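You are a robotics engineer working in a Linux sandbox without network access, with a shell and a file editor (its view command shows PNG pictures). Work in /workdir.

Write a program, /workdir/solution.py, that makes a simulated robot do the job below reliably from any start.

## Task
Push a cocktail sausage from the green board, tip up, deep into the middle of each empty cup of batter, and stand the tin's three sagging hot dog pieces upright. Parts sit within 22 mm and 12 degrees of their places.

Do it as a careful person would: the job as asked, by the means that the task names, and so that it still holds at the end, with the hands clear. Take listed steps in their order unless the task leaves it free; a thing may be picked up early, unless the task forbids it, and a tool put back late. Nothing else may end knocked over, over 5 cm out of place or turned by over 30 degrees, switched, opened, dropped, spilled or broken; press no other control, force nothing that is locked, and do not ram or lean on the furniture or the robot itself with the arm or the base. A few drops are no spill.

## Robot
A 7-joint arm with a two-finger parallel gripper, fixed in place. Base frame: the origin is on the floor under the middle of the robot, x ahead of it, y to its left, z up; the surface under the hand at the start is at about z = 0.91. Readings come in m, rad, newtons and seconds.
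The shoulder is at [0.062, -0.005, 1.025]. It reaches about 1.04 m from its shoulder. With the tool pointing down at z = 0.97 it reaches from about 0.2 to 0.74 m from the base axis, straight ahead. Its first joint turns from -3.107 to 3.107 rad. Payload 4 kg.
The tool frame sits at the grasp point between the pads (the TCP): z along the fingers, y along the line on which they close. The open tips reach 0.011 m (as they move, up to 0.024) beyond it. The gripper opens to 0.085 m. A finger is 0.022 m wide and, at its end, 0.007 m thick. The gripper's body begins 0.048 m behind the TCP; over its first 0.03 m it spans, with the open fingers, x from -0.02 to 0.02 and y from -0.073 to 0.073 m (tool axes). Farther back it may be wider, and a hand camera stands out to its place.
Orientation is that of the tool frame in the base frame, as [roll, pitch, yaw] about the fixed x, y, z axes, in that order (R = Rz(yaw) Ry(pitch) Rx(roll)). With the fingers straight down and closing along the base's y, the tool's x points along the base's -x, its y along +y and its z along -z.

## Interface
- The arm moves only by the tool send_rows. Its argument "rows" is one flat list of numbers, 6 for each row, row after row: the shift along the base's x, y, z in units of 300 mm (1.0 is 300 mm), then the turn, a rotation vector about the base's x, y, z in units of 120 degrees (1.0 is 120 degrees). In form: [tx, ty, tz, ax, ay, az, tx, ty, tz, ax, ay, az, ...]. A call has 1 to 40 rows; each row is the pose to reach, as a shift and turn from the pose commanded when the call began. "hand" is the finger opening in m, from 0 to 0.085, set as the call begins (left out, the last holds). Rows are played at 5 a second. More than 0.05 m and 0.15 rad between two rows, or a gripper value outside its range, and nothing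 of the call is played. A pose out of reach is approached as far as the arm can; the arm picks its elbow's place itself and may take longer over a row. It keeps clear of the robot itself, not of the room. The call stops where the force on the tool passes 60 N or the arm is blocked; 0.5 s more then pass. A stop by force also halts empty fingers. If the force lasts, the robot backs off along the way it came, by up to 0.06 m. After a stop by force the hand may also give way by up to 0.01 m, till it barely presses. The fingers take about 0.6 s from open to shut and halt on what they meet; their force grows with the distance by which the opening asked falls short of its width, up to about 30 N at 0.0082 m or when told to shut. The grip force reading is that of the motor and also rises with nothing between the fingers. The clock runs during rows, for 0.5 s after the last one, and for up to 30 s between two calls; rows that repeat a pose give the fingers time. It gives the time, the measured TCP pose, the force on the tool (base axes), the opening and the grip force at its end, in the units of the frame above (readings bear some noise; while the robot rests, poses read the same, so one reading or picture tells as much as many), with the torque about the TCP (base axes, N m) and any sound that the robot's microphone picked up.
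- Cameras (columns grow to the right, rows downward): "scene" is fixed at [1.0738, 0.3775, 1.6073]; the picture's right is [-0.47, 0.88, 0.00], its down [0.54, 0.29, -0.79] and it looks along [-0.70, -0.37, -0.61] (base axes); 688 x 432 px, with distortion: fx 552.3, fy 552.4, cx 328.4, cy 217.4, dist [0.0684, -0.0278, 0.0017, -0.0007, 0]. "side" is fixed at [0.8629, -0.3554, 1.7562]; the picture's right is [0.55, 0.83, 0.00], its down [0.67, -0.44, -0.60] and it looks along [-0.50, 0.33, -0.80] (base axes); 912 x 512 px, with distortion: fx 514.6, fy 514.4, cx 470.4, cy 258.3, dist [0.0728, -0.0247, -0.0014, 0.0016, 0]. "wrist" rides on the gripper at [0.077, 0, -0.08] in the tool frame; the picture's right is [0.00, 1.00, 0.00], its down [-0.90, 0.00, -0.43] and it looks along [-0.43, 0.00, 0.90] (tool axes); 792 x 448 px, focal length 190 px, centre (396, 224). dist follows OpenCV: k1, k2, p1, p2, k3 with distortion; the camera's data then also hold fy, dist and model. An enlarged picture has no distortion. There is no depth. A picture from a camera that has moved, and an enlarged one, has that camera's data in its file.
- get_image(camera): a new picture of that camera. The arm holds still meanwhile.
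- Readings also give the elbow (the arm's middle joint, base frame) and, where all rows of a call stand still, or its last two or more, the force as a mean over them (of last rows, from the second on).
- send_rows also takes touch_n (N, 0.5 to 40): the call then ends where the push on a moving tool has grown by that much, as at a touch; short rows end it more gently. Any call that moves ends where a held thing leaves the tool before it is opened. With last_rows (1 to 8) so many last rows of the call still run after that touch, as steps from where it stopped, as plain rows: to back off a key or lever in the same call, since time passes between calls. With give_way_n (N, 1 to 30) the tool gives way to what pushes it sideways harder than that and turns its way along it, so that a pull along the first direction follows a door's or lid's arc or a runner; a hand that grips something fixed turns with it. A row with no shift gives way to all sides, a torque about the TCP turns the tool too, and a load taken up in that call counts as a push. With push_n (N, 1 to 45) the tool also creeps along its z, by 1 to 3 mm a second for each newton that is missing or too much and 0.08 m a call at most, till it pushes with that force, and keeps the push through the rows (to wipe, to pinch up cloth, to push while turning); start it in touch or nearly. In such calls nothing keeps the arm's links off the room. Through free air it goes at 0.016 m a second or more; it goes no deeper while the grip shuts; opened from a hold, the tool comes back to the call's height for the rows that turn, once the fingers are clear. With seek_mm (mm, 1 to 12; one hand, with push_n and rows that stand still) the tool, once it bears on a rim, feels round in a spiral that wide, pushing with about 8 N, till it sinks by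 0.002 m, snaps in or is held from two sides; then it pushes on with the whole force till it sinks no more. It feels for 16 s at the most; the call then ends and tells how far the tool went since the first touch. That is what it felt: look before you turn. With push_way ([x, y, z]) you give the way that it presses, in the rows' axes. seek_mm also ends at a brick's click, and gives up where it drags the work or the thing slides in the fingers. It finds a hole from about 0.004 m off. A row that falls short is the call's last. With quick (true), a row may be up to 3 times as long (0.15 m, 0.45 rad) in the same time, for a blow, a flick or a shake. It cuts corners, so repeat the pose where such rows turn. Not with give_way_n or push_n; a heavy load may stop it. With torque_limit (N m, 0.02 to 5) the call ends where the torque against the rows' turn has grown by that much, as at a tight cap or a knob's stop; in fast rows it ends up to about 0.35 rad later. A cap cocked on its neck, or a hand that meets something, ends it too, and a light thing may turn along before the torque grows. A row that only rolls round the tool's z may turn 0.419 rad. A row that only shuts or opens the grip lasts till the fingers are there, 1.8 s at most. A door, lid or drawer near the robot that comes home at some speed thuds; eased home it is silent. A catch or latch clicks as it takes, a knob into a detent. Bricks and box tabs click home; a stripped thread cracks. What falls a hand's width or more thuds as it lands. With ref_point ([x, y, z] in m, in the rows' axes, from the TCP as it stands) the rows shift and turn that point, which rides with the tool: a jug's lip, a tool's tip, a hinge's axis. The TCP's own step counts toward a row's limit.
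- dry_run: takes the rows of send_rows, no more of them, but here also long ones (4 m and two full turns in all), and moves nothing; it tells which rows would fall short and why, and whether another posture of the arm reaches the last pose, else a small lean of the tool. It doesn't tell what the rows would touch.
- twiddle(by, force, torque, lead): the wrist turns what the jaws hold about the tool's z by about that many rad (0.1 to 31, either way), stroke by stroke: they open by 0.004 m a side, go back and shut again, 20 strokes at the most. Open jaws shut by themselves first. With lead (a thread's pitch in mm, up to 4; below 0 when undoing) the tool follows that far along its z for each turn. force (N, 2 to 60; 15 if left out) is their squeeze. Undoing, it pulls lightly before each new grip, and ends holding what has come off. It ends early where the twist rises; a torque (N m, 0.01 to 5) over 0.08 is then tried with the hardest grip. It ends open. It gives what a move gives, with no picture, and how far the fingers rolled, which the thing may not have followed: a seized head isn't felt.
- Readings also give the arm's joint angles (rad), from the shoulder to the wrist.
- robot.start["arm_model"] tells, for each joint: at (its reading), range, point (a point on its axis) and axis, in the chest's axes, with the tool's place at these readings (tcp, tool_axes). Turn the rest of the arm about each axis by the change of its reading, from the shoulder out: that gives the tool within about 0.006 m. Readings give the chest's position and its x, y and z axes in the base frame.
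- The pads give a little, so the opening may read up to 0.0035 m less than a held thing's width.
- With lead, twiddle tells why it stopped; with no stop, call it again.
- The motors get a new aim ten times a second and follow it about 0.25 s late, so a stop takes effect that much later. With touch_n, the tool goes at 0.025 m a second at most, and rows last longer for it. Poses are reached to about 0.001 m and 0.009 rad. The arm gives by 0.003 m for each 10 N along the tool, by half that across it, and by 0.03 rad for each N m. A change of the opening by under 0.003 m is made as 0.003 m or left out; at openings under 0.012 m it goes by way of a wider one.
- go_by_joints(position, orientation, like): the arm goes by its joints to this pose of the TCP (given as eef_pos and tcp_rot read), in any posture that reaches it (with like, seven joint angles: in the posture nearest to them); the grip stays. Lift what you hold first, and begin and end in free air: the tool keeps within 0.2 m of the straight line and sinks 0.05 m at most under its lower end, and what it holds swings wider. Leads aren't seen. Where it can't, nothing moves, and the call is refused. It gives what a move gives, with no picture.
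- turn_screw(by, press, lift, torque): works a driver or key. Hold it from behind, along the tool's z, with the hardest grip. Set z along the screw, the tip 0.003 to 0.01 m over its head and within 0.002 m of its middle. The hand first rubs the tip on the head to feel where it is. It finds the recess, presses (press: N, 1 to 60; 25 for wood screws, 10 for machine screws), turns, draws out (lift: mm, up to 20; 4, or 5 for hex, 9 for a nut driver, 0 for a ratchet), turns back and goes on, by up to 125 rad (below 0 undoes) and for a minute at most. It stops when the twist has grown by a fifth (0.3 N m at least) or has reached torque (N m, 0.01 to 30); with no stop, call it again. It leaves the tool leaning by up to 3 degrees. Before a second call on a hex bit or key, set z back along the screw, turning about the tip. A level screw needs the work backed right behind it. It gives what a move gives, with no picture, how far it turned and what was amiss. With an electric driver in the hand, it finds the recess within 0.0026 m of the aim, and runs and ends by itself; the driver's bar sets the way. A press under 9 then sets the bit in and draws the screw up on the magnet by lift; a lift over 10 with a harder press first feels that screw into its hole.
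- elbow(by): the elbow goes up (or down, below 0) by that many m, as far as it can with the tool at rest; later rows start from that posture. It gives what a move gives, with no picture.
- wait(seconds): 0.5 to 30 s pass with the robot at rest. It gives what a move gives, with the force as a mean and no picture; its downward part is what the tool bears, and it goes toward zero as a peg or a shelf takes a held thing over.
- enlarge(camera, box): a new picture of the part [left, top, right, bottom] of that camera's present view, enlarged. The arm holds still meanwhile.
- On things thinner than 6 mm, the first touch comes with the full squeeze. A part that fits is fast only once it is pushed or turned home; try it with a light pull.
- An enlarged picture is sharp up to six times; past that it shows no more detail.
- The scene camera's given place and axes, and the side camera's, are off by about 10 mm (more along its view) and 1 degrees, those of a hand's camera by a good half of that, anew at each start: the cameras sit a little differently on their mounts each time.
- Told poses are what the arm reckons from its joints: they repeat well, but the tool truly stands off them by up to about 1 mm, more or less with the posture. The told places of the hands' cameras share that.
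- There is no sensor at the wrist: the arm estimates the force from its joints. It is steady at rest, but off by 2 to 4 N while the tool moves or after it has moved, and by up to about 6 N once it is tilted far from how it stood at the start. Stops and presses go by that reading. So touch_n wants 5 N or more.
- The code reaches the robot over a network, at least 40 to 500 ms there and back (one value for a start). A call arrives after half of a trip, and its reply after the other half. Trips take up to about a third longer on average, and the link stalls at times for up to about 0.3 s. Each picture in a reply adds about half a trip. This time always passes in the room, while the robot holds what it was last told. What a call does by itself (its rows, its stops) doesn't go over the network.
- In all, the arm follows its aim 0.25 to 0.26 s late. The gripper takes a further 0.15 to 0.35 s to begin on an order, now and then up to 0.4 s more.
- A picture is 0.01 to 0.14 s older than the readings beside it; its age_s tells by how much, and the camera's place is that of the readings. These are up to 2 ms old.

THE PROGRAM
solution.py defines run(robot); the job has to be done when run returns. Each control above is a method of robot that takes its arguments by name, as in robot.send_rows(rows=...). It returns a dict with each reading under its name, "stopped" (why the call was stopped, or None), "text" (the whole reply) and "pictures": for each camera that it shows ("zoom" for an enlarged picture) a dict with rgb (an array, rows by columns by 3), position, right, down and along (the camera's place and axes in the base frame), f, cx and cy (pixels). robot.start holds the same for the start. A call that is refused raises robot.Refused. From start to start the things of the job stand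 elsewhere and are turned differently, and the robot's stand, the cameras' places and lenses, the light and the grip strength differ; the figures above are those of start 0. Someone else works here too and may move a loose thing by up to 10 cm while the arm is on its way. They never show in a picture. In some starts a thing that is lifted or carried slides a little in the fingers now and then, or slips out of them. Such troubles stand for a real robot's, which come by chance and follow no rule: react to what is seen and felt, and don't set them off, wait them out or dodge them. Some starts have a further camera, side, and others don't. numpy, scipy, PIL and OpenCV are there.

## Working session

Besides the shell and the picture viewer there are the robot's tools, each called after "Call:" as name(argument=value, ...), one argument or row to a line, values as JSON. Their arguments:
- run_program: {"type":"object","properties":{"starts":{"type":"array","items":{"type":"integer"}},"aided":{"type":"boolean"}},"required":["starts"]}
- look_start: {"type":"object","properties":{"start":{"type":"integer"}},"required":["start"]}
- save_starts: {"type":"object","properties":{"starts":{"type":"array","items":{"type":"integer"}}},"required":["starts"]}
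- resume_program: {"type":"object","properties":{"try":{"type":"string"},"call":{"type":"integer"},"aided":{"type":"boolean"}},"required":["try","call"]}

Start 0 reads:
time: 0.0
eef_pos: [0.333, 0.1744, 1.1416]
tcp_rot: [3.141, 0.0, -3.14]
contact_force: [0.0, 0.0, 0.0]
torque: [0.0, 0.0, 0.0]
gripper_width: 0.0852
grasp_force: 0.2
joint angles: [0.408, 0.028, -0.161, 1.525, 0.005, 1.588, 2.573]
elbow: [0.0718, -0.0012, 1.4451]
chest position: [0.0001, -0.0, 1.0249]
chest axes: [[1.0, 0.0, 0.0], [0.0, 1.0, 0.0], [0.0, 0.0, 1.0]]
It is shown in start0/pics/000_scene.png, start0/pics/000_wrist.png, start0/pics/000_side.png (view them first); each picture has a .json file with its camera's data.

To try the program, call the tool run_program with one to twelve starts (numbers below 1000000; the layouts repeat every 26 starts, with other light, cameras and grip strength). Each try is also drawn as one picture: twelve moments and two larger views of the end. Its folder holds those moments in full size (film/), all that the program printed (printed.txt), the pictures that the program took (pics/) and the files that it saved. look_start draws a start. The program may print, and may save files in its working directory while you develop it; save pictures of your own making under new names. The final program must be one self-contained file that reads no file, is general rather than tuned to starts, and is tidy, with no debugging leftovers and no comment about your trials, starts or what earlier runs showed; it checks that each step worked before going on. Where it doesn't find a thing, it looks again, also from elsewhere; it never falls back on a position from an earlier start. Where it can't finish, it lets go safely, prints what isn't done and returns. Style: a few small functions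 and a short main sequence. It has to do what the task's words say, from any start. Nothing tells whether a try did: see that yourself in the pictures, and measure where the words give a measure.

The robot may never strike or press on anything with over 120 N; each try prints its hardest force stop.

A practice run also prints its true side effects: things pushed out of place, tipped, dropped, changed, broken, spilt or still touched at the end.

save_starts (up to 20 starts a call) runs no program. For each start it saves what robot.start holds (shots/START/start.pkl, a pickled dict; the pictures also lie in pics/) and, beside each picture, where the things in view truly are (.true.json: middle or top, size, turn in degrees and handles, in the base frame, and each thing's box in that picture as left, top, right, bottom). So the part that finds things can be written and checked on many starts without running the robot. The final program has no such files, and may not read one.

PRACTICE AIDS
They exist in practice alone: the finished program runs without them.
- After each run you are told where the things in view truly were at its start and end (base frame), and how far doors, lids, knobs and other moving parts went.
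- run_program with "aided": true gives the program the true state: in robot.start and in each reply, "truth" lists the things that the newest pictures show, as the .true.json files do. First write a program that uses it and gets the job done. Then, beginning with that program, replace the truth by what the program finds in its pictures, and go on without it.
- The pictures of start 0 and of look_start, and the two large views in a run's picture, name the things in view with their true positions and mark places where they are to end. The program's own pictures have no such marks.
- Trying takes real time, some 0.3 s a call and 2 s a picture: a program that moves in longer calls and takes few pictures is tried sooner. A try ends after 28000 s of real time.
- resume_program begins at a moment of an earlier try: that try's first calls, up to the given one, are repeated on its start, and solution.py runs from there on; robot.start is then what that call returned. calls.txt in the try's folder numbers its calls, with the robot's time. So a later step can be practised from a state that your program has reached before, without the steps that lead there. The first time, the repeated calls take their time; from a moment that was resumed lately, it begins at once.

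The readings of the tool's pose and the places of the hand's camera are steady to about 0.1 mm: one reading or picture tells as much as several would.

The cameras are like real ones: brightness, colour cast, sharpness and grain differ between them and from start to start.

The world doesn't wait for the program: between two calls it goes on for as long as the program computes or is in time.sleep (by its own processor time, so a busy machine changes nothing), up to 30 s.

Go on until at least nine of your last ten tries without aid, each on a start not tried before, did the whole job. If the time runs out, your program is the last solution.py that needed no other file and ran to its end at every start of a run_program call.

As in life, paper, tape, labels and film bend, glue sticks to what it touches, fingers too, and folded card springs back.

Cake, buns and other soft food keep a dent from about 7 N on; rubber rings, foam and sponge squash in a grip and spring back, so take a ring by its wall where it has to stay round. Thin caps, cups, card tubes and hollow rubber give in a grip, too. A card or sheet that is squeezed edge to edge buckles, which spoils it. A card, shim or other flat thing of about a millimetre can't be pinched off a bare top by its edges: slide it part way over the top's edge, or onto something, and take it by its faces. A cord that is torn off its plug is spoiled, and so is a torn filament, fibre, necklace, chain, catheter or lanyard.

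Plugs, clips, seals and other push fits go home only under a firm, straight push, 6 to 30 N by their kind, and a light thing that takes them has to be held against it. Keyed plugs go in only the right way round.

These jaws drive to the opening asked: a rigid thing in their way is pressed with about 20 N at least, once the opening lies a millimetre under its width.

```bash
cd /workdir; ls -laR . | head -50; cat start0/pics/*.json; nproc; free -g; python3 -c "import cv2, scipy, numpy; print(cv2.__version__, scipy.__version__, numpy.__version__)"; pip list 2>/dev/null
```

```text
.:
total 16
drwxr-xr-x  4 agent agent 4096 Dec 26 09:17 .
drwxr-xr-x 22 root  root  4096 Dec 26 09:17 ..
drwxr-xr-x  2 agent agent 4096 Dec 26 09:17 pics
drwxr-xr-x  3 agent agent 4096 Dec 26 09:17 start0

./pics:
total 8
drwxr-xr-x 2 agent agent 4096 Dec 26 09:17 .
drwxr-xr-x 4 agent agent 4096 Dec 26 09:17 ..

./start0:
total 12
drwxr-xr-x 3 agent agent 4096 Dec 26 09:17 .
drwxr-xr-x 4 agent agent 4096 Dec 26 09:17 ..
drwxr-xr-x 2 agent agent 4096 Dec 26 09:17 pics

./start0/pics:
total 1744
drwxr-xr-x 2 agent agent   4096 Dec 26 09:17 .
drwxr-xr-x 3 agent agent   4096 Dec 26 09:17 ..
-rw-r--r-- 1 agent agent    275 Jan  1  1970 000_scene.json
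-rw-r--r-- 1 agent agent 487500 Jan  1  1970 000_scene.png
-rw-r--r-- 1 agent agent    277 Jan  1  1970 000_side.json
-rw-r--r-- 1 agent agent 673528 Jan  1  1970 000_side.png
-rw-r--r-- 1 agent agent    192 Jan  1  1970 000_wrist.json
-rw-r--r-- 1 agent agent 594172 Jan  1  1970 000_wrist.png
{"position": [1.0738, 0.3775, 1.6073], "right": [-0.4699, 0.8827, 0.0], "down": [0.5418, 0.2884, -0.7895], "along": [-0.6969, -0.371, -0.6137], "f": 552.3, "cx": 328.4, "cy": 217.4, "fy": 552.4, "dist": [0.0684, -0.0278, 0.0017, -0.0007, 0], "model": "radial", "age_s": 0.06}{"position": [0.8629, -0.3554, 1.7562], "right": [0.5525, 0.8335, 0.0], "down": [0.6698, -0.4439, -0.5952], "along": [-0.4961, 0.3288, -0.8036], "f": 514.6, "cx": 470.4, "cy": 258.3, "fy": 514.4, "dist": [0.0728, -0.0247, -0.0014, 0.0016, 0], "model": "radial", "age_s": 0.083}{"position": [0.2562, 0.1748, 1.2213], "right": [-0.0032, 1.0, -0.0003], "down": [0.9023, 0.003, 0.431], "along": [0.431, 0.001, -0.9023], "f": 190.0, "cx": 396.0, "cy": 224.0, "age_s": 0.031}2
               total        used        free      shared  buff/cache   available
Mem:               3           0           3           0           0           3
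Swap:              0           0           0
4.12.0 1.16.1 2.3.5
```

View /workdir/start0/pics/000_scene.png

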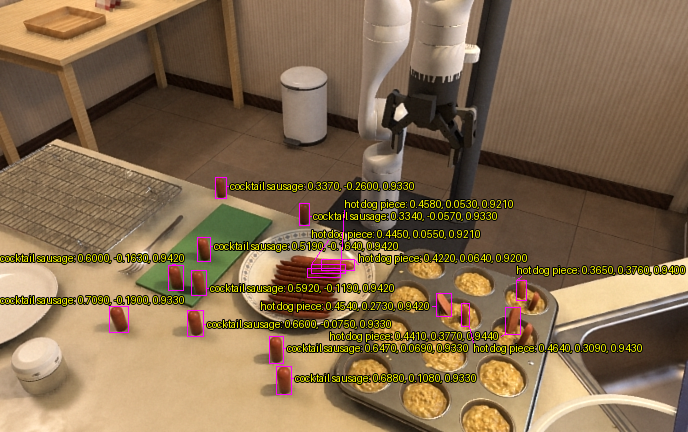

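View /workdir/start0/pics/000_wrist.png

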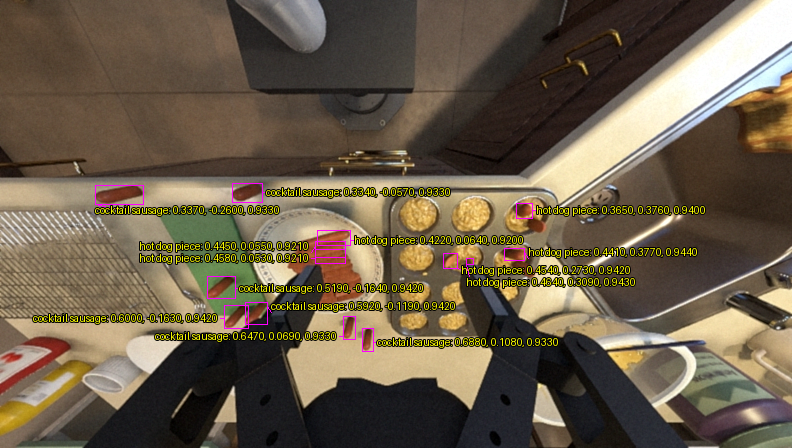

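View /workdir/start0/pics/000_side.png

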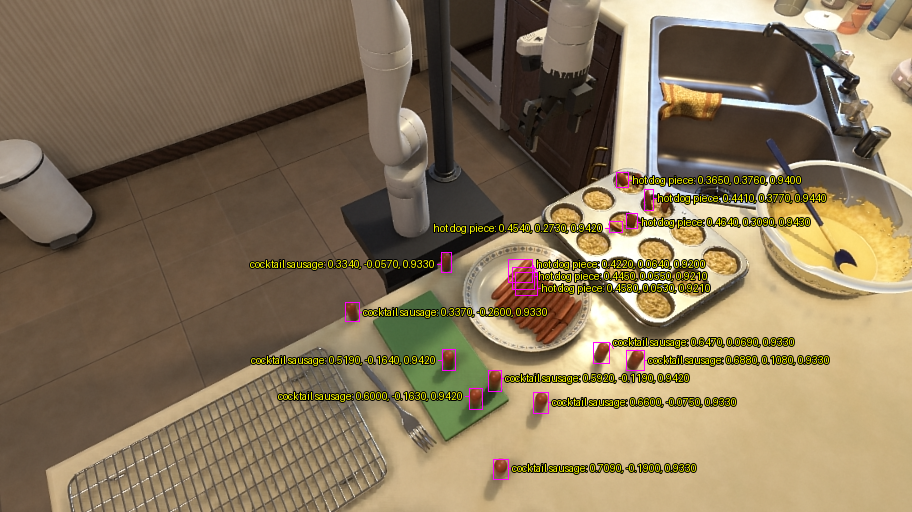

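Call:
save_starts(
  starts=[0,1,2,3,4,5,6,7,8,9,10,11,12],
)

```text
shots/0: start.pkl, pics/000_scene.true.json, pics/000_wrist.true.json, pics/000_side.true.json
shots/1: start.pkl, pics/000_scene.true.json, pics/000_wrist.true.json, pics/000_side.true.json
shots/2: start.pkl, pics/000_scene.true.json, pics/000_wrist.true.json, pics/000_side.true.json
shots/3: start.pkl, pics/000_scene.true.json, pics/000_wrist.true.json, pics/000_side.true.json
shots/4: start.pkl, pics/000_scene.true.json, pics/000_wrist.true.json, pics/000_side.true.json
shots/5: start.pkl, pics/000_scene.true.json, pics/000_wrist.true.json, pics/000_side.true.json
shots/6: start.pkl, pics/000_scene.true.json, pics/000_wrist.true.json, pics/000_side.true.json
shots/7: start.pkl, pics/000_scene.true.json, pics/000_wrist.true.json, pics/000_side.true.json
shots/8: start.pkl, pics/000_scene.true.json, pics/000_wrist.true.json, pics/000_side.true.json
shots/9: start.pkl, pics/000_scene.true.json, pics/000_wrist.true.json, pics/000_side.true.json
shots/10: start.pkl, pics/000_scene.true.json, pics/000_wrist.true.json, pics/000_side.true.json
shots/11: start.pkl, pics/000_scene.true.json, pics/000_wrist.true.json, pics/000_side.true.json
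shots/12: start.pkl, pics/000_scene.true.json, pics/000_wrist.true.json, pics/000_side.true.json
```

Call:
look_start(
  start=1,
)

```text
time: 0.0
eef_pos: [0.4294, -0.1645, 1.1406]
tcp_rot: [-3.141, -0.002, 3.141]
contact_force: [0.0, 0.0, 0.0]
torque: [0.0, 0.0, 0.0]
gripper_width: 0.0851
grasp_force: 0.0
joint angles: [-0.061, 0.222, 0.485, 1.321, -0.103, 1.623, -2.611]
elbow: [0.155, -0.0122, 1.4351]
chest position: [-0.0001, -0.0001, 1.0248]
chest axes: [[1.0, 0.0, 0.0], [0.0, 1.0, 0.0], [0.0, 0.0, 1.0]]
pictures: runs/002_start1/pics/000_scene.png, runs/002_start1/pics/000_wrist.png, runs/002_start1/pics/000_side.png
```

```bash
cd /workdir; ls -R shots/0; cat shots/0/pics/000_side.true.json; echo; python3 -c "
import pickle
d=pickle.load(open('shots/0/start.pkl','rb'))
for k,v in d.items():
    if k=='pictures':
        for c,p in v.items(): print(c,{a:(b if a!='rgb' else b.shape) for a,b in p.items()})
    else: print(k,':',v)
"
```

```text
shots/0:
pics
start.pkl

shots/0/pics:
000_scene.json
000_scene.png
000_scene.true.json
000_side.json
000_side.png
000_side.true.json
000_wrist.json
000_wrist.png
000_wrist.true.json
{"time_s": 0.0, "things": [{"name": "cocktail sausage", "centre": [0.337, -0.26, 0.933], "size": [0.02, 0.02, 0.046], "yaw": 117.0, "tilt": 0, "foot_top_z": [0.91, 0.956], "box": [345, 302, 359, 321]}, {"name": "cocktail sausage", "centre": [0.592, -0.119, 0.942], "size": [0.02, 0.02, 0.046], "yaw": 134.0, "tilt": 0, "foot_top_z": [0.919, 0.965], "box": [488, 370, 501, 391]}, {"name": "cocktail sausage", "centre": [0.519, -0.164, 0.942], "size": [0.02, 0.02, 0.046], "yaw": -10.0, "tilt": 0, "foot_top_z": [0.919, 0.965], "box": [442, 349, 455, 370]}, {"name": "cocktail sausage", "centre": [0.709, -0.19, 0.933], "size": [0.02, 0.02, 0.046], "yaw":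 136.0, "tilt": 0, "foot_top_z": [0.91, 0.956], "box": [493, 459, 508, 479]}, {"name": "cocktail sausage", "centre": [0.6, -0.163, 0.942], "size": [0.02, 0.02, 0.046], "yaw": 108.0, "tilt": 0, "foot_top_z": [0.919, 0.965], "box": [469, 388, 482, 409]}, {"name": "cocktail sausage", "centre": [0.688, 0.108, 0.933], "size": [0.02, 0.02, 0.046], "yaw": -56.0, "tilt": 0, "foot_top_z": [0.91, 0.956], "box": [626, 350, 644, 370]}, {"name": "cocktail sausage", "centre": [0.66, -0.075, 0.933], "size": [0.02, 0.02, 0.046], "yaw": -116.0, "tilt": 0, "foot_top_z": [0.91, 0.956], "box": [533, 392, 548, 413]}, {"name": "cocktail sausage", "centre": [0.334, -0.057, 0.933], "size": [0.02, 0.02, 0.046], "yaw": 31.0, "tilt": 0, "foot_top_z": [0.91, 0.956], "box": [441, 252, 451, 272]}, {"name": "cocktail sausage", "centre": [0.647, 0.069, 0.933], "size": [0.02, 0.02, 0.046], "yaw": 88.0, "tilt": 0, "foot_top_z": [0.91, 0.956], "box": [593, 342, 609, 363]}, {"name": "hot dog piece", "centre": [0.365, 0.376, 0.94], "size": [0.02, 0.009, 0.047], "yaw": -152.0, "tilt": 36, "foot_top_z": [0.915, 0.965], "box": [616, 172, 628, 187]}, {"name": "hot dog piece", "centre": [0.441, 0.377, 0.944], "size": [0.02, 0.009, 0.056], "yaw": 142.0, "tilt": 29, "foot_top_z": [0.914, 0.973], "box": [644, 189, 653, 210]}, {"name": "hot dog piece", "centre": [0.454, 0.273, 0.942], "size": [0.02, 0.009, 0.049], "yaw": 174.0, "tilt": 45, "foot_top_z": [0.92, 0.963], "box": [609, 221, 622, 232]}, {"name": "hot dog piece", "centre": [0.422, 0.064, 0.92], "size": [0.02, 0.009, 0.06], "yaw": -164.0, "tilt": 88, "foot_top_z": [0.914, 0.926], "box": [508, 259, 532, 282]}, {"name": "hot dog piece", "centre": [0.464, 0.309, 0.943], "size": [0.02, 0.009, 0.058], "yaw": 8.0, "tilt": 6, "foot_top_z": [0.913, 0.973], "box": [626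, 213, 637, 228]}, {"name": "hot dog piece", "centre": [0.445, 0.055, 0.921], "size": [0.02, 0.009, 0.06], "yaw": 16.0, "tilt": 90, "foot_top_z": [0.91, 0.932], "box": [512, 267, 534, 289]}, {"name": "hot dog piece", "centre": [0.458, 0.053, 0.921], "size": [0.02, 0.009, 0.06], "yaw": 17.0, "tilt": 90, "foot_top_z": [0.911, 0.931], "box": [515, 272, 537, 295]}]}
stopped : None
text : time: 0.0
eef_pos: [0.333, 0.1744, 1.1416]
tcp_rot: [3.141, 0.0, -3.14]
contact_force: [0.0, 0.0, 0.0]
torque: [0.0, 0.0, 0.0]
gripper_width: 0.0852
grasp_force: 0.2
joint angles: [0.408, 0.028, -0.161, 1.525, 0.005, 1.588, 2.573]
elbow: [0.0718, -0.0012, 1.4451]
chest position: [0.0001, -0.0, 1.0249]
chest axes: [[1.0, 0.0, 0.0], [0.0, 1.0, 0.0], [0.0, 0.0, 1.0]]
time : 0.0
eef_pos : [0.333, 0.1744, 1.1416]
tcp_rot : [3.141, 0.0, -3.14]
contact_force : [0.0, 0.0, 0.0]
torque : [0.0, 0.0, 0.0]
gripper_width : 0.0852
grasp_force : 0.2
joint angles : [0.408, 0.028, -0.161, 1.525, 0.005, 1.588, 2.573]
elbow : [0.0718, -0.0012, 1.4451]
chest position : [0.0001, -0.0, 1.0249]
chest axes : [[1.0, 0.0, 0.0], [0.0, 1.0, 0.0], [0.0, 0.0, 1.0]]
scene {'position': array([1.0738, 0.3775, 1.6073]), 'right': array([-0.4699,  0.8827,  0.    ]), 'down': array([ 0.5418,  0.2884, -0.7895]), 'along': array([-0.6969, -0.371 , -0.6137]), 'f': 552.3, 'cx': 328.4, 'cy': 217.4, 'fy': 552.4, 'dist': array([ 0.0684, -0.0278,  0.0017, -0.0007,  0.    ]), 'model': 'radial', 'age_s': 0.06, 'rgb': (432, 688, 3)}
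wrist {'position': array([0.2562, 0.1748, 1.2213]), 'right': array([-3.2e-03,  1.0e+00, -3.0e-04]), 'down': array([0.9023, 0.003 , 0.431 ]), 'along': array([ 0.431 ,  0.001 , -0.9023]), 'f': 190.0, 'cx': 396.0, 'cy': 224.0, 'age_s': 0.031, 'rgb': (448, 792, 3)}
side {'position': array([ 0.8629, -0.3554,  1.7562]), 'right': array([0.5525, 0.8335, 0.    ]), 'down': array([ 0.6698, -0.4439, -0.5952]), 'along': array([-0.4961,  0.3288, -0.8036]), 'f': 514.6, 'cx': 470.4, 'cy': 258.3, 'fy': 514.4, 'dist': array([ 0.0728, -0.0247, -0.0014,  0.0016,  0.    ]), 'model': 'radial', 'age_s': 0.083, 'rgb': (512, 912, 3)}
arm_model : {'at': [0.40911, 0.0281, -0.16092, 1.52559, 0.00471, 1.58842, 2.57331], 'range': [[-3.05433, 3.05433], [-2.19911, 2.19911], [-3.05433, 3.05433], [0.03491, 2.53073], [-3.05433, 3.05433], [-2.04204, 2.04204], [-3.05433, 3.05433]], 'point': [[0.06, 0.0, -0.1284], [0.0621, -0.0049, 0.0], [0.0701, -0.0084, 0.2103], [0.0721, -0.0007, 0.4206], [0.2441, 0.1171, 0.4243], [0.3332, 0.1744, 0.4261], [0.3331, 0.1745, 0.2587]], 'axis': [[0.0, 0.0, 1.0], [-0.3978, 0.9175, 0.0], [-0.0258, -0.0112, -0.9996], [-0.5396, 0.8419, 0.0045], [-0.8419, -0.5394, -0.0174], [-0.5395, 0.842, -0.0001], [0.0001, 0.0002, 1.0]], 'slides': [False, False, False, False, False, False, False], 'tcp': [0.3331, 0.1745, 0.1166], 'tool_axes': [[-1.0, -0.0017, 0.0001], [-0.0017, 1.0, -0.0002], [-0.0001, -0.0002, -1.0]]}
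```

View /workdir/runs/002_start1/pics/000_side.png

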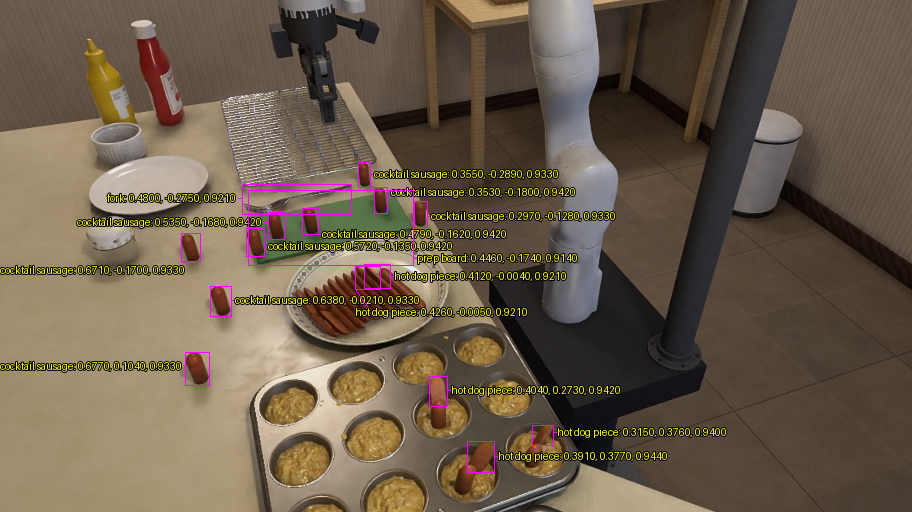

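View /workdir/shots/0/pics/000_scene.png

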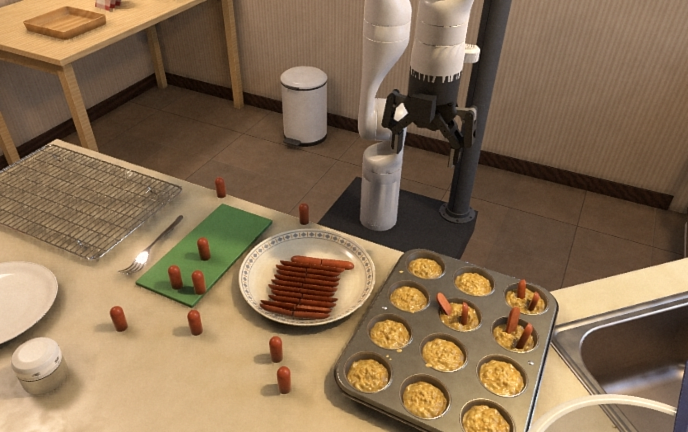

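```bash
cd /workdir; python3 -c "
import json,glob
for s in range(13):
    th={}
    for f in glob.glob(f'shots/{s}/pics/*.true.json'):
        for t in json.load(open(f))['things']:
            th[(t['name'],tuple(t['centre']))]=t
    print('--',s, len(th))
    for k in sorted(th):
        t=th[k]
        if s<4 or (t['name']!='cocktail sausage' and t.get('tilt',0)<80): print({a:b for a,b in t.items() if a!='box'})
" | sed "s/'//g"
```

```text
-- 0 16
{name: cocktail sausage, centre: [0.334, -0.057, 0.933], size: [0.02, 0.02, 0.046], yaw: 31.0, tilt: 0, foot_top_z: [0.91, 0.956]}
{name: cocktail sausage, centre: [0.337, -0.26, 0.933], size: [0.02, 0.02, 0.046], yaw: 117.0, tilt: 0, foot_top_z: [0.91, 0.956]}
{name: cocktail sausage, centre: [0.519, -0.164, 0.942], size: [0.02, 0.02, 0.046], yaw: -10.0, tilt: 0, foot_top_z: [0.919, 0.965]}
{name: cocktail sausage, centre: [0.592, -0.119, 0.942], size: [0.02, 0.02, 0.046], yaw: 134.0, tilt: 0, foot_top_z: [0.919, 0.965]}
{name: cocktail sausage, centre: [0.6, -0.163, 0.942], size: [0.02, 0.02, 0.046], yaw: 108.0, tilt: 0, foot_top_z: [0.919, 0.965]}
{name: cocktail sausage, centre: [0.647, 0.069, 0.933], size: [0.02, 0.02, 0.046], yaw: 88.0, tilt: 0, foot_top_z: [0.91, 0.956]}
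{name: cocktail sausage, centre: [0.66, -0.075, 0.933], size: [0.02, 0.02, 0.046], yaw: -116.0, tilt: 0, foot_top_z: [0.91, 0.956]}
{name: cocktail sausage, centre: [0.688, 0.108, 0.933], size: [0.02, 0.02, 0.046], yaw: -56.0, tilt: 0, foot_top_z: [0.91, 0.956]}
{name: cocktail sausage, centre: [0.709, -0.19, 0.933], size: [0.02, 0.02, 0.046], yaw: 136.0, tilt: 0, foot_top_z: [0.91, 0.956]}
{name: hot dog piece, centre: [0.365, 0.376, 0.94], size: [0.02, 0.009, 0.047], yaw: -152.0, tilt: 36, foot_top_z: [0.915, 0.965]}
{name: hot dog piece, centre: [0.422, 0.064, 0.92], size: [0.02, 0.009, 0.06], yaw: -164.0, tilt: 88, foot_top_z: [0.914, 0.926]}
{name: hot dog piece, centre: [0.441, 0.377, 0.944], size: [0.02, 0.009, 0.056], yaw: 142.0, tilt: 29, foot_top_z: [0.914, 0.973]}
{name: hot dog piece, centre: [0.445, 0.055, 0.921], size: [0.02, 0.009, 0.06], yaw: 16.0, tilt: 90, foot_top_z: [0.91, 0.932]}
{name: hot dog piece, centre: [0.454, 0.273, 0.942], size: [0.02, 0.009, 0.049], yaw: 174.0, tilt: 45, foot_top_z: [0.92, 0.963]}
{name: hot dog piece, centre: [0.458, 0.053, 0.921], size: [0.02, 0.009, 0.06], yaw: 17.0, tilt: 90, foot_top_z: [0.911, 0.931]}
{name: hot dog piece, centre: [0.464, 0.309, 0.943], size: [0.02, 0.009, 0.058], yaw: 8.0, tilt: 6, foot_top_z: [0.913, 0.973]}
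-- 1 16
{name: cocktail sausage, centre: [0.297, -0.128, 0.933], size: [0.02, 0.02, 0.046], yaw: -90.0, tilt: 0, foot_top_z: [0.91, 0.956]}
{name: cocktail sausage, centre: [0.353, -0.18, 0.942], size: [0.02, 0.02, 0.046], yaw: 85.0, tilt: 0, foot_top_z: [0.919, 0.965]}
{name: cocktail sausage, centre: [0.355, -0.289, 0.933], size: [0.02, 0.02, 0.046], yaw: -85.0, tilt: 0, foot_top_z: [0.91, 0.956]}
{name: cocktail sausage, centre: [0.479, -0.162, 0.942], size: [0.02, 0.02, 0.046], yaw: 47.0, tilt: 0, foot_top_z: [0.919, 0.965]}
{name: cocktail sausage, centre: [0.535, -0.168, 0.942], size: [0.02, 0.02, 0.046], yaw: -102.0, tilt: 0, foot_top_z: [0.919, 0.965]}
{name: cocktail sausage, centre: [0.572, -0.135, 0.942], size: [0.02, 0.02, 0.046], yaw: 97.0, tilt: 0, foot_top_z: [0.919, 0.965]}
{name: cocktail sausage, centre: [0.638, -0.021, 0.933], size: [0.02, 0.02, 0.046], yaw: 171.0, tilt: 0, foot_top_z: [0.91, 0.956]}
{name: cocktail sausage, centre: [0.671, -0.17, 0.933], size: [0.02, 0.02, 0.046], yaw: -57.0, tilt: 0, foot_top_z: [0.91, 0.956]}
{name: cocktail sausage, centre: [0.677, 0.104, 0.933], size: [0.02, 0.02, 0.046], yaw: -85.0, tilt: 0, foot_top_z: [0.91, 0.956]}
{name: fork, centre: [0.48, -0.275, 0.921], size: [0.195, 0.025, 0.022], yaw: 8.0, tilt: 0, foot_top_z: [0.91, 0.932], handles: [[0.453, -0.279, 0.917]]}
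{name: hot dog piece, centre: [0.315, 0.376, 0.94], size: [0.02, 0.009, 0.047], yaw: -152.0, tilt: 36, foot_top_z: [0.915, 0.965]}
{name: hot dog piece, centre: [0.391, 0.377, 0.944], size: [0.02, 0.009, 0.056], yaw: 142.0, tilt: 29, foot_top_z: [0.914, 0.973]}
{name: hot dog piece, centre: [0.404, 0.273, 0.942], size: [0.02, 0.009, 0.049], yaw: 174.0, tilt: 45, foot_top_z: [0.92, 0.963]}
{name: hot dog piece, centre: [0.412, -0.004, 0.921], size: [0.02, 0.009, 0.059], yaw: -164.0, tilt: 90, foot_top_z: [0.911, 0.931]}
{name: hot dog piece, centre: [0.426, -0.005, 0.921], size: [0.02, 0.009, 0.058], yaw: -164.0, tilt: 90, foot_top_z: [0.911, 0.931]}
{name: prep board, centre: [0.446, -0.174, 0.914], size: [0.26, 0.125, 0.009], yaw: 0.0, tilt: 0, foot_top_z: [0.91, 0.919]}
-- 2 16
{name: cocktail sausage, centre: [0.43, 0.044, 0.933], size: [0.02, 0.02, 0.046], yaw: 165.0, tilt: 0, foot_top_z: [0.91, 0.956]}
{name: cocktail sausage, centre: [0.467, 0.003, 0.933], size: [0.02, 0.02, 0.046], yaw: -89.0, tilt: 0, foot_top_z: [0.91, 0.956]}
{name: cocktail sausage, centre: [0.54, 0.115, 0.942], size: [0.02, 0.02, 0.046], yaw: 52.0, tilt: 0, foot_top_z: [0.919, 0.965]}
{name: cocktail sausage, centre: [0.573, -0.028, 0.933], size: [0.02, 0.02, 0.046], yaw: -78.0, tilt: 0, foot_top_z: [0.91, 0.956]}
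{name: cocktail sausage, centre: [0.582, 0.136, 0.942], size: [0.02, 0.02, 0.046], yaw: -114.0, tilt: 0, foot_top_z: [0.919, 0.965]}
{name: cocktail sausage, centre: [0.586, 0.078, 0.942], size: [0.02, 0.02, 0.046], yaw: 117.0, tilt: 0, foot_top_z: [0.919, 0.965]}
{name: cocktail sausage, centre: [0.618, 0.476, 0.933], size: [0.02, 0.02, 0.046], yaw: -93.0, tilt: 0, foot_top_z: [0.91, 0.956]}
{name: cocktail sausage, centre: [0.643, 0.417, 0.933], size: [0.02, 0.02, 0.046], yaw: 11.0, tilt: 0, foot_top_z: [0.91, 0.956]}
{name: cocktail sausage, centre: [0.664, 0.285, 0.933], size: [0.02, 0.02, 0.046], yaw: -152.0, tilt: 0, foot_top_z: [0.91, 0.956]}
{name: hot dog piece, centre: [0.098, 0.418, 0.94], size: [0.02, 0.009, 0.047], yaw: -107.0, tilt: 36, foot_top_z: [0.915, 0.965]}
{name: hot dog piece, centre: [0.151, 0.472, 0.944], size: [0.02, 0.009, 0.056], yaw: -173.0, tilt: 29, foot_top_z: [0.914, 0.973]}
{name: hot dog piece, centre: [0.234, 0.408, 0.942], size: [0.02, 0.009, 0.049], yaw: -141.0, tilt: 45, foot_top_z: [0.92, 0.963]}
{name: hot dog piece, centre: [0.359, 0.238, 0.92], size: [0.02, 0.009, 0.06], yaw: -119.0, tilt: 88, foot_top_z: [0.914, 0.926]}
{name: hot dog piece, centre: [0.382, 0.247, 0.921], size: [0.02, 0.009, 0.06], yaw: 61.0, tilt: 90, foot_top_z: [0.91, 0.932]}
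{name: hot dog piece, centre: [0.393, 0.255, 0.921], size: [0.02, 0.009, 0.06], yaw: 62.0, tilt: 90, foot_top_z: [0.911, 0.931]}
{name: hot dog piece, centre: [0.397, 0.267, 0.921], size: [0.02, 0.009, 0.06], yaw: 62.0, tilt: 90, foot_top_z: [0.91, 0.931]}
-- 3 16
{name: cocktail sausage, centre: [0.406, 0.093, 0.933], size: [0.02, 0.02, 0.046], yaw: 56.0, tilt: 0, foot_top_z: [0.91, 0.956]}
{name: cocktail sausage, centre: [0.468, 0.537, 0.933], size: [0.02, 0.02, 0.046], yaw: 14.0, tilt: 0, foot_top_z: [0.91, 0.956]}
{name: cocktail sausage, centre: [0.53, -0.019, 0.933], size: [0.02, 0.02, 0.046], yaw: -133.0, tilt: 0, foot_top_z: [0.91, 0.956]}
{name: cocktail sausage, centre: [0.545, 0.14, 0.942], size: [0.02, 0.02, 0.046], yaw: -157.0, tilt: 0, foot_top_z: [0.919, 0.965]}
{name: cocktail sausage, centre: [0.554, 0.401, 0.933], size: [0.02, 0.02, 0.046], yaw: -20.0, tilt: 0, foot_top_z: [0.91, 0.956]}
{name: cocktail sausage, centre: [0.63, 0.354, 0.933], size: [0.02, 0.02, 0.046], yaw: 177.0, tilt: 0, foot_top_z: [0.91, 0.956]}
{name: cocktail sausage, centre: [0.64, 0.18, 0.942], size: [0.02, 0.02, 0.046], yaw: -43.0, tilt: 0, foot_top_z: [0.919, 0.965]}
{name: cocktail sausage, centre: [0.641, 0.24, 0.942], size: [0.02, 0.02, 0.046], yaw: 2.0, tilt: 0, foot_top_z: [0.919, 0.965]}
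{name: cocktail sausage, centre: [0.713, 0.386, 0.933], size: [0.02, 0.02, 0.046], yaw: -91.0, tilt: 0, foot_top_z: [0.91, 0.956]}
{name: hot dog piece, centre: [0.063, 0.453, 0.94], size: [0.02, 0.009, 0.047], yaw: -107.0, tilt: 36, foot_top_z: [0.915, 0.965]}
{name: hot dog piece, centre: [0.116, 0.507, 0.944], size: [0.02, 0.009, 0.056], yaw: -173.0, tilt: 29, foot_top_z: [0.914, 0.973]}
{name: hot dog piece, centre: [0.199, 0.443, 0.942], size: [0.02, 0.009, 0.049], yaw: -141.0, tilt: 45, foot_top_z: [0.92, 0.963]}
{name: hot dog piece, centre: [0.378, 0.244, 0.919], size: [0.02, 0.009, 0.059], yaw: 61.0, tilt: 90, foot_top_z: [0.914, 0.923]}
{name: hot dog piece, centre: [0.4, 0.253, 0.921], size: [0.02, 0.009, 0.059], yaw: -119.0, tilt: 90, foot_top_z: [0.911, 0.931]}
{name: hot dog piece, centre: [0.411, 0.262, 0.921], size: [0.02, 0.009, 0.058], yaw: -119.0, tilt: 90, foot_top_z: [0.911, 0.931]}
{name: prep board, centre: [0.545, 0.157, 0.914], size: [0.26, 0.125, 0.009], yaw: 45.0, tilt: 0, foot_top_z: [0.91, 0.919]}
-- 4 16
{name: hot dog piece, centre: [0.095, 0.518, 0.941], size: [0.02, 0.009, 0.055], yaw: 45.0, tilt: 5, foot_top_z: [0.913, 0.968]}
{name: hot dog piece, centre: [0.098, 0.489, 0.94], size: [0.02, 0.009, 0.047], yaw: -107.0, tilt: 36, foot_top_z: [0.915, 0.965]}
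{name: hot dog piece, centre: [0.151, 0.543, 0.944], size: [0.02, 0.009, 0.056], yaw: -173.0, tilt: 29, foot_top_z: [0.914, 0.973]}
{name: hot dog piece, centre: [0.153, 0.578, 0.945], size: [0.02, 0.009, 0.063], yaw: 31.0, tilt: 10, foot_top_z: [0.913, 0.978]}
{name: hot dog piece, centre: [0.216, 0.511, 0.943], size: [0.02, 0.009, 0.058], yaw: 53.0, tilt: 6, foot_top_z: [0.913, 0.973]}
{name: hot dog piece, centre: [0.234, 0.479, 0.942], size: [0.02, 0.009, 0.049], yaw: -141.0, tilt: 45, foot_top_z: [0.92, 0.963]}
{name: muffin tin, centre: [0.247, 0.531, 0.925], size: [0.344, 0.275, 0.031], yaw: 45.0, tilt: 0, foot_top_z: [0.91, 0.941], handles: [[0.129, 0.412, 0.937], [0.366, 0.648, 0.937]]}
-- 5 16
{name: hot dog piece, centre: [0.028, 0.489, 0.94], size: [0.02, 0.009, 0.047], yaw: -107.0, tilt: 36, foot_top_z: [0.915, 0.965]}
{name: hot dog piece, centre: [0.08, 0.543, 0.944], size: [0.02, 0.009, 0.056], yaw: -173.0, tilt: 29, foot_top_z: [0.914, 0.973]}
{name: hot dog piece, centre: [0.164, 0.479, 0.942], size: [0.02, 0.009, 0.049], yaw: -141.0, tilt: 45, foot_top_z: [0.92, 0.963]}
-- 6 16
{name: hot dog piece, centre: [0.098, 0.489, 0.94], size: [0.02, 0.009, 0.047], yaw: -107.0, tilt: 36, foot_top_z: [0.915, 0.965]}
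{name: hot dog piece, centre: [0.151, 0.543, 0.944], size: [0.02, 0.009, 0.056], yaw: -173.0, tilt: 29, foot_top_z: [0.914, 0.973]}
{name: hot dog piece, centre: [0.234, 0.479, 0.942], size: [0.02, 0.009, 0.049], yaw: -141.0, tilt: 45, foot_top_z: [0.92, 0.963]}
-- 7 16
{name: hot dog piece, centre: [0.024, 0.518, 0.941], size: [0.02, 0.009, 0.055], yaw: 45.0, tilt: 5, foot_top_z: [0.913, 0.968]}
{name: hot dog piece, centre: [0.028, 0.489, 0.94], size: [0.02, 0.009, 0.047], yaw: -107.0, tilt: 36, foot_top_z: [0.915, 0.965]}
{name: hot dog piece, centre: [0.08, 0.543, 0.944], size: [0.02, 0.009, 0.056], yaw: -173.0, tilt: 29, foot_top_z: [0.914, 0.973]}
{name: hot dog piece, centre: [0.082, 0.579, 0.945], size: [0.02, 0.009, 0.063], yaw: 31.0, tilt: 10, foot_top_z: [0.913, 0.978]}
{name: hot dog piece, centre: [0.145, 0.511, 0.943], size: [0.02, 0.009, 0.058], yaw: 53.0, tilt: 6, foot_top_z: [0.913, 0.973]}
{name: hot dog piece, centre: [0.164, 0.479, 0.942], size: [0.02, 0.009, 0.049], yaw: -141.0, tilt: 45, foot_top_z: [0.92, 0.963]}
{name: muffin tin, centre: [0.177, 0.531, 0.925], size: [0.344, 0.275, 0.031], yaw: 45.0, tilt: 0, foot_top_z: [0.91, 0.941], handles: [[0.059, 0.412, 0.937], [0.295, 0.648, 0.937]]}
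-- 8 16
{name: hot dog piece, centre: [0.315, 0.276, 0.94], size: [0.02, 0.009, 0.047], yaw: -152.0, tilt: 36, foot_top_z: [0.915, 0.965]}
{name: hot dog piece, centre: [0.391, 0.277, 0.944], size: [0.02, 0.009, 0.056], yaw: 142.0, tilt: 29, foot_top_z: [0.914, 0.973]}
{name: hot dog piece, centre: [0.404, 0.173, 0.942], size: [0.02, 0.009, 0.049], yaw: 174.0, tilt: 45, foot_top_z: [0.92, 0.963]}
{name: hot dog piece, centre: [0.414, 0.209, 0.943], size: [0.02, 0.009, 0.058], yaw: 8.0, tilt: 6, foot_top_z: [0.913, 0.973]}
{name: muffin tin, centre: [0.45, 0.2, 0.925], size: [0.344, 0.275, 0.031], yaw: 0.0, tilt: 0, foot_top_z: [0.91, 0.941], handles: [[0.283, 0.2, 0.937], [0.617, 0.2, 0.937]]}
-- 9 16
{name: hot dog piece, centre: [0.098, 0.489, 0.94], size: [0.02, 0.009, 0.047], yaw: -107.0, tilt: 36, foot_top_z: [0.915, 0.965]}
{name: hot dog piece, centre: [0.151, 0.543, 0.944], size: [0.02, 0.009, 0.056], yaw: -173.0, tilt: 29, foot_top_z: [0.914, 0.973]}
{name: hot dog piece, centre: [0.234, 0.479, 0.942], size: [0.02, 0.009, 0.049], yaw: -141.0, tilt: 45, foot_top_z: [0.92, 0.963]}
-- 10 16
{name: fork, centre: [0.38, -0.025, 0.921], size: [0.195, 0.025, 0.022], yaw: 8.0, tilt: 0, foot_top_z: [0.91, 0.932], handles: [[0.353, -0.029, 0.917]]}
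{name: hot dog piece, centre: [0.215, 0.626, 0.94], size: [0.02, 0.009, 0.047], yaw: -152.0, tilt: 36, foot_top_z: [0.915, 0.965]}
{name: hot dog piece, centre: [0.291, 0.627, 0.944], size: [0.02, 0.009, 0.056], yaw: 142.0, tilt: 29, foot_top_z: [0.914, 0.973]}
{name: hot dog piece, centre: [0.304, 0.523, 0.942], size: [0.02, 0.009, 0.049], yaw: 174.0, tilt: 45, foot_top_z: [0.92, 0.963]}
{name: prep board, centre: [0.346, 0.076, 0.914], size: [0.26, 0.125, 0.009], yaw: 0.0, tilt: 0, foot_top_z: [0.91, 0.919]}
-- 11 16
{name: hot dog piece, centre: [-0.008, 0.453, 0.94], size: [0.02, 0.009, 0.047], yaw: -107.0, tilt: 36, foot_top_z: [0.915, 0.965]}
{name: hot dog piece, centre: [0.045, 0.507, 0.944], size: [0.02, 0.009, 0.056], yaw: -173.0, tilt: 29, foot_top_z: [0.914, 0.973]}
{name: hot dog piece, centre: [0.11, 0.476, 0.943], size: [0.02, 0.009, 0.058], yaw: 53.0, tilt: 6, foot_top_z: [0.913, 0.973]}
{name: hot dog piece, centre: [0.128, 0.443, 0.942], size: [0.02, 0.009, 0.049], yaw: -141.0, tilt: 45, foot_top_z: [0.92, 0.963]}
{name: muffin tin, centre: [0.141, 0.495, 0.925], size: [0.344, 0.275, 0.031], yaw: 45.0, tilt: 0, foot_top_z: [0.91, 0.941], handles: [[0.023, 0.377, 0.937], [0.26, 0.613, 0.937]]}
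-- 12 16
{name: hot dog piece, centre: [0.098, 0.489, 0.94], size: [0.02, 0.009, 0.047], yaw: -107.0, tilt: 36, foot_top_z: [0.915, 0.965]}
{name: hot dog piece, centre: [0.151, 0.543, 0.944], size: [0.02, 0.009, 0.056], yaw: -173.0, tilt: 29, foot_top_z: [0.914, 0.973]}
{name: hot dog piece, centre: [0.234, 0.479, 0.942], size: [0.02, 0.009, 0.049], yaw: -141.0, tilt: 45, foot_top_z: [0.92, 0.963]}
```

```bash
cd /workdir; mkdir -p tmp; python3 -c "
from PIL import Image
ims=[Image.open(f'shots/{s}/pics/000_scene.png') for s in range(1,13)]
print([i.size for i in ims])
W,H=688,432
m=Image.new('RGB',(W*3,H*4))
for i,im in enumerate(ims): m.paste(im.resize((W,H)),((i%3)*W,(i//3)*H))
m.save('tmp/m.png')
"
```

```text
[(688, 432), (688, 432), (688, 432), (688, 432), (688, 432), (688, 432), (688, 432), (688, 432), (688, 432), (688, 432), (688, 432), (688, 432)]
```

View /workdir/tmp/m.png

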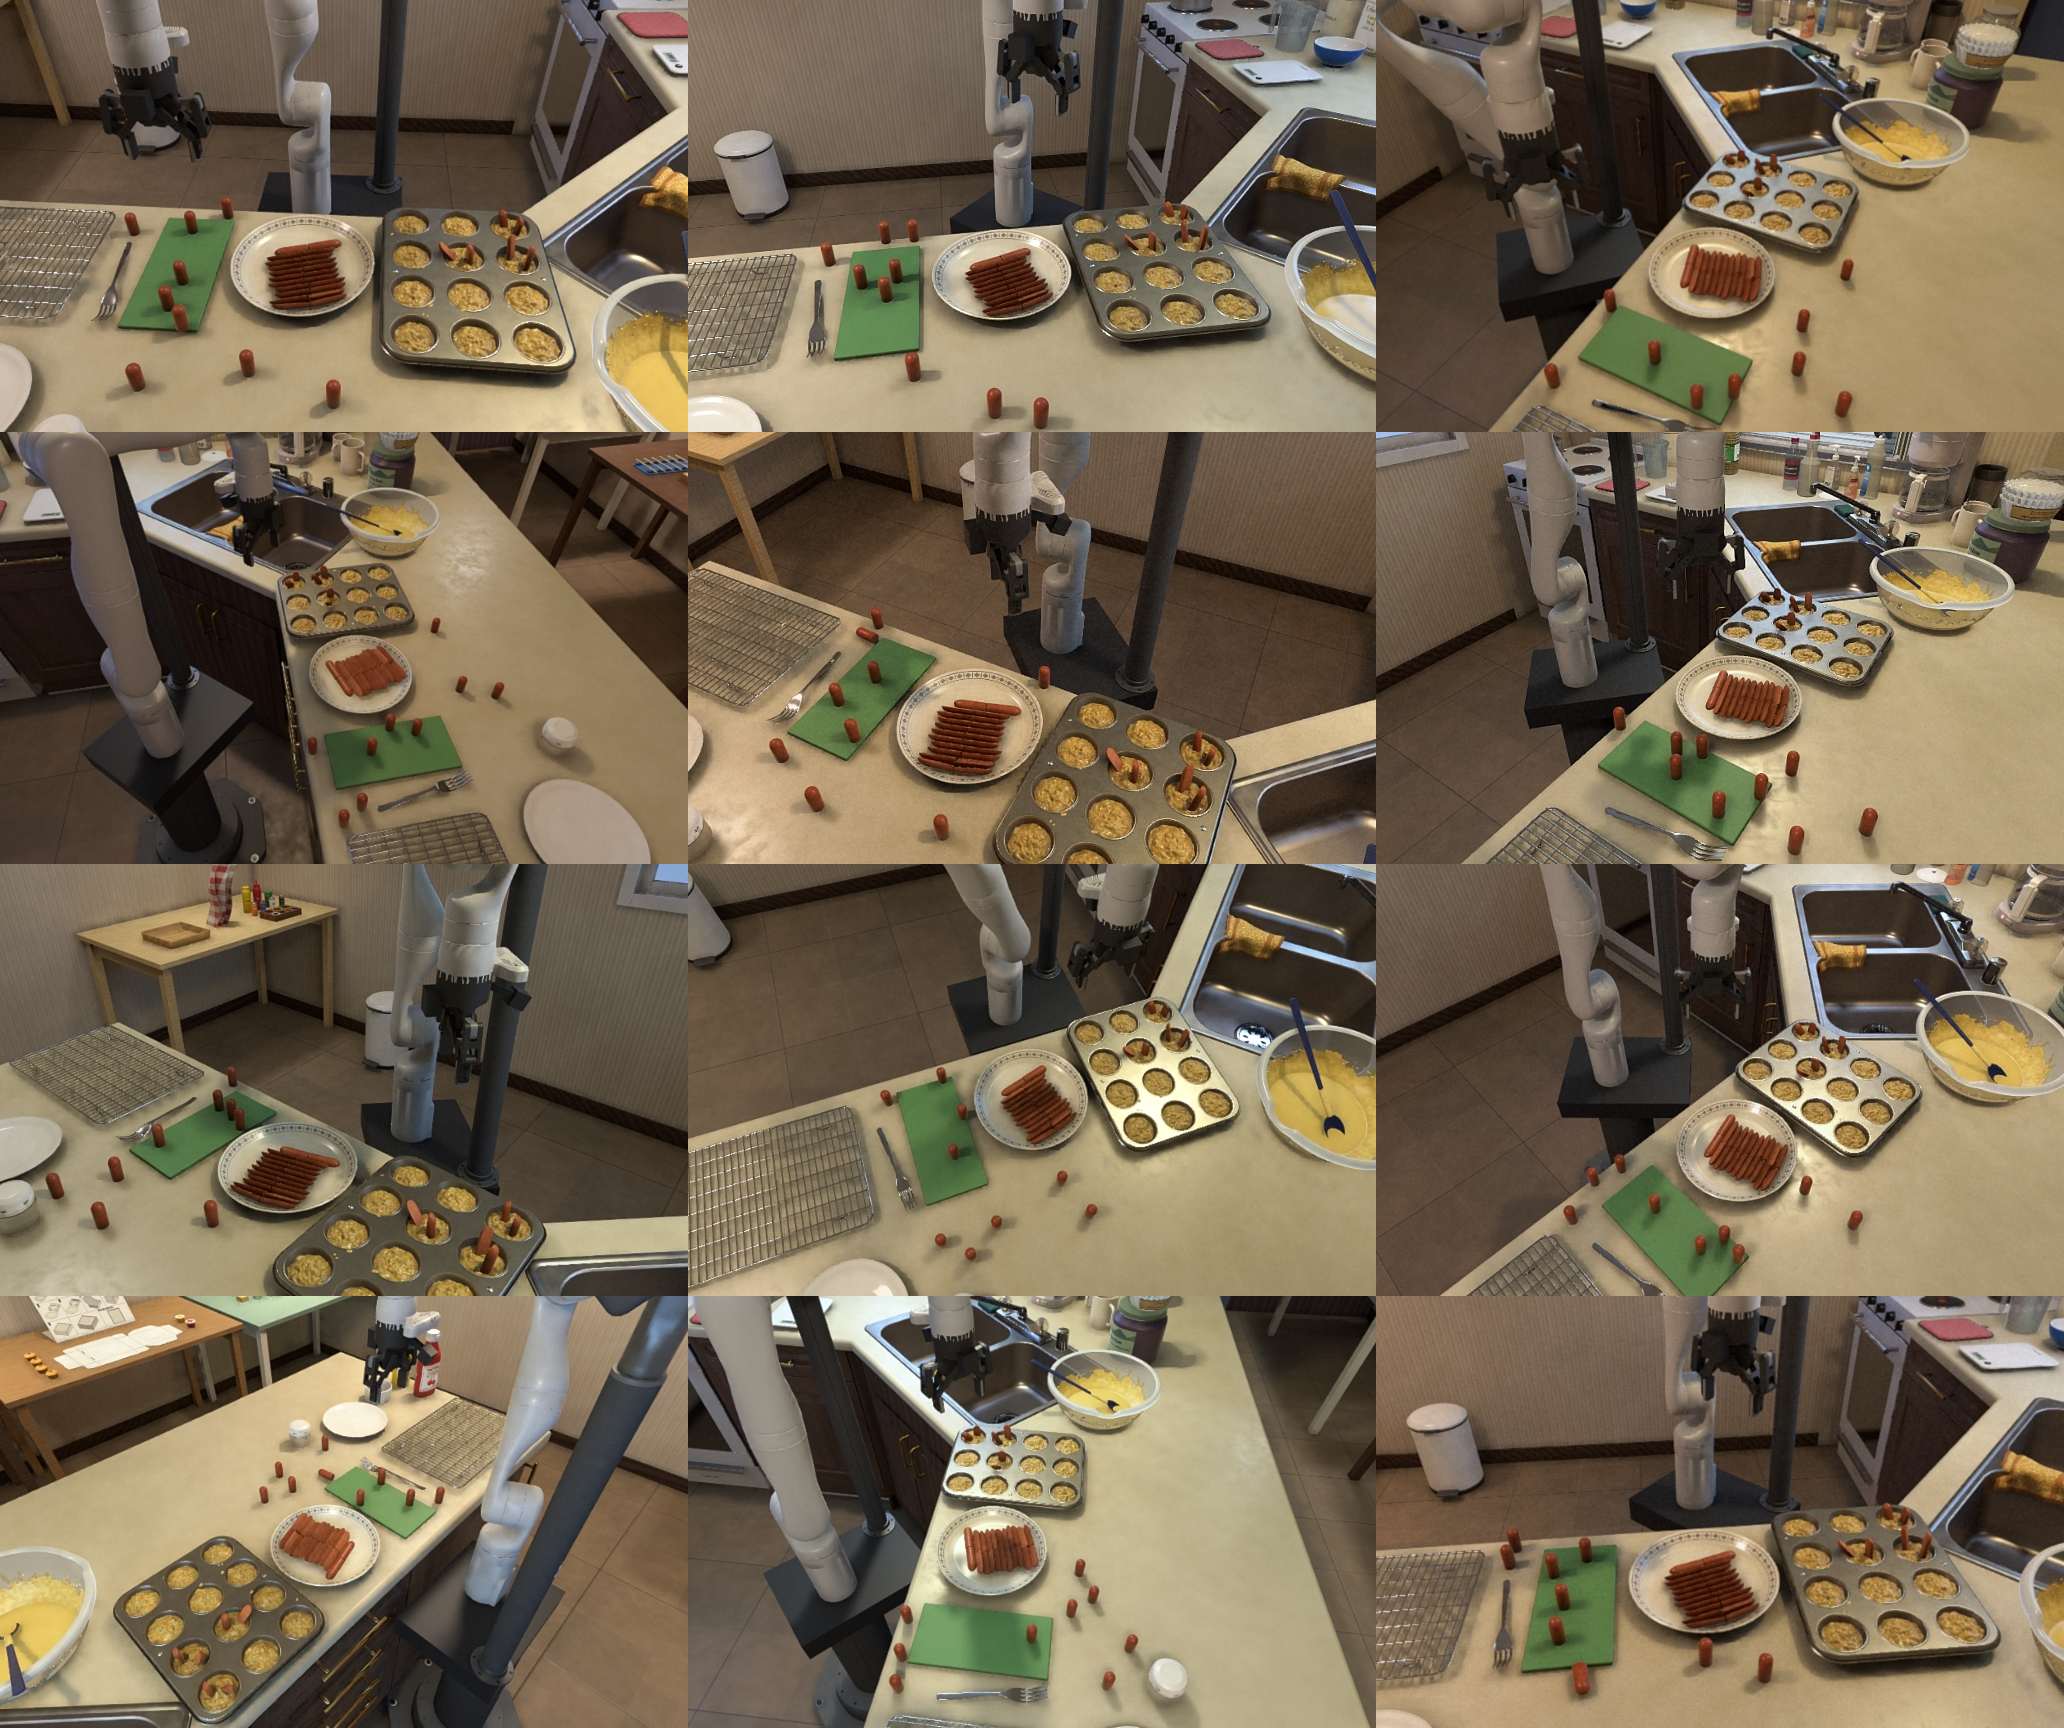

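Call:
save_starts(
  starts=[13,14,15,16,17,18,19,20,21,22,23,24,25,26,27,28,31,36],
)

```text
shots/13: start.pkl, pics/000_scene.true.json, pics/000_wrist.true.json, pics/000_side.true.json
shots/14: start.pkl, pics/000_scene.true.json, pics/000_wrist.true.json, pics/000_side.true.json
shots/15: start.pkl, pics/000_scene.true.json, pics/000_wrist.true.json, pics/000_side.true.json
shots/16: start.pkl, pics/000_scene.true.json, pics/000_wrist.true.json, pics/000_side.true.json
shots/17: start.pkl, pics/000_scene.true.json, pics/000_wrist.true.json, pics/000_side.true.json
shots/18: start.pkl, pics/000_scene.true.json, pics/000_wrist.true.json, pics/000_side.true.json
shots/19: start.pkl, pics/000_scene.true.json, pics/000_wrist.true.json, pics/000_side.true.json
shots/20: start.pkl, pics/000_scene.true.json, pics/000_wrist.true.json, pics/000_side.true.json
shots/21: start.pkl, pics/000_scene.true.json, pics/000_wrist.true.json, pics/000_side.true.json
shots/22: start.pkl, pics/000_scene.true.json, pics/000_wrist.true.json, pics/000_side.true.json
shots/23: start.pkl, pics/000_scene.true.json, pics/000_wrist.true.json, pics/000_side.true.json
shots/24: start.pkl, pics/000_scene.true.json, pics/000_wrist.true.json, pics/000_side.true.json
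shots/25: start.pkl, pics/000_scene.true.json, pics/000_wrist.true.json, pics/000_side.true.json
shots/26: start.pkl, pics/000_scene.true.json, pics/000_wrist.true.json, pics/000_side.true.json
shots/27: start.pkl, pics/000_scene.true.json, pics/000_wrist.true.json, pics/000_side.true.json
shots/28: start.pkl, pics/000_scene.true.json, pics/000_wrist.true.json, pics/000_side.true.json
shots/31: start.pkl, pics/000_scene.true.json, pics/000_wrist.true.json, pics/000_side.true.json
shots/36: start.pkl, pics/000_scene.true.json, pics/000_wrist.true.json, pics/000_side.true.json
```

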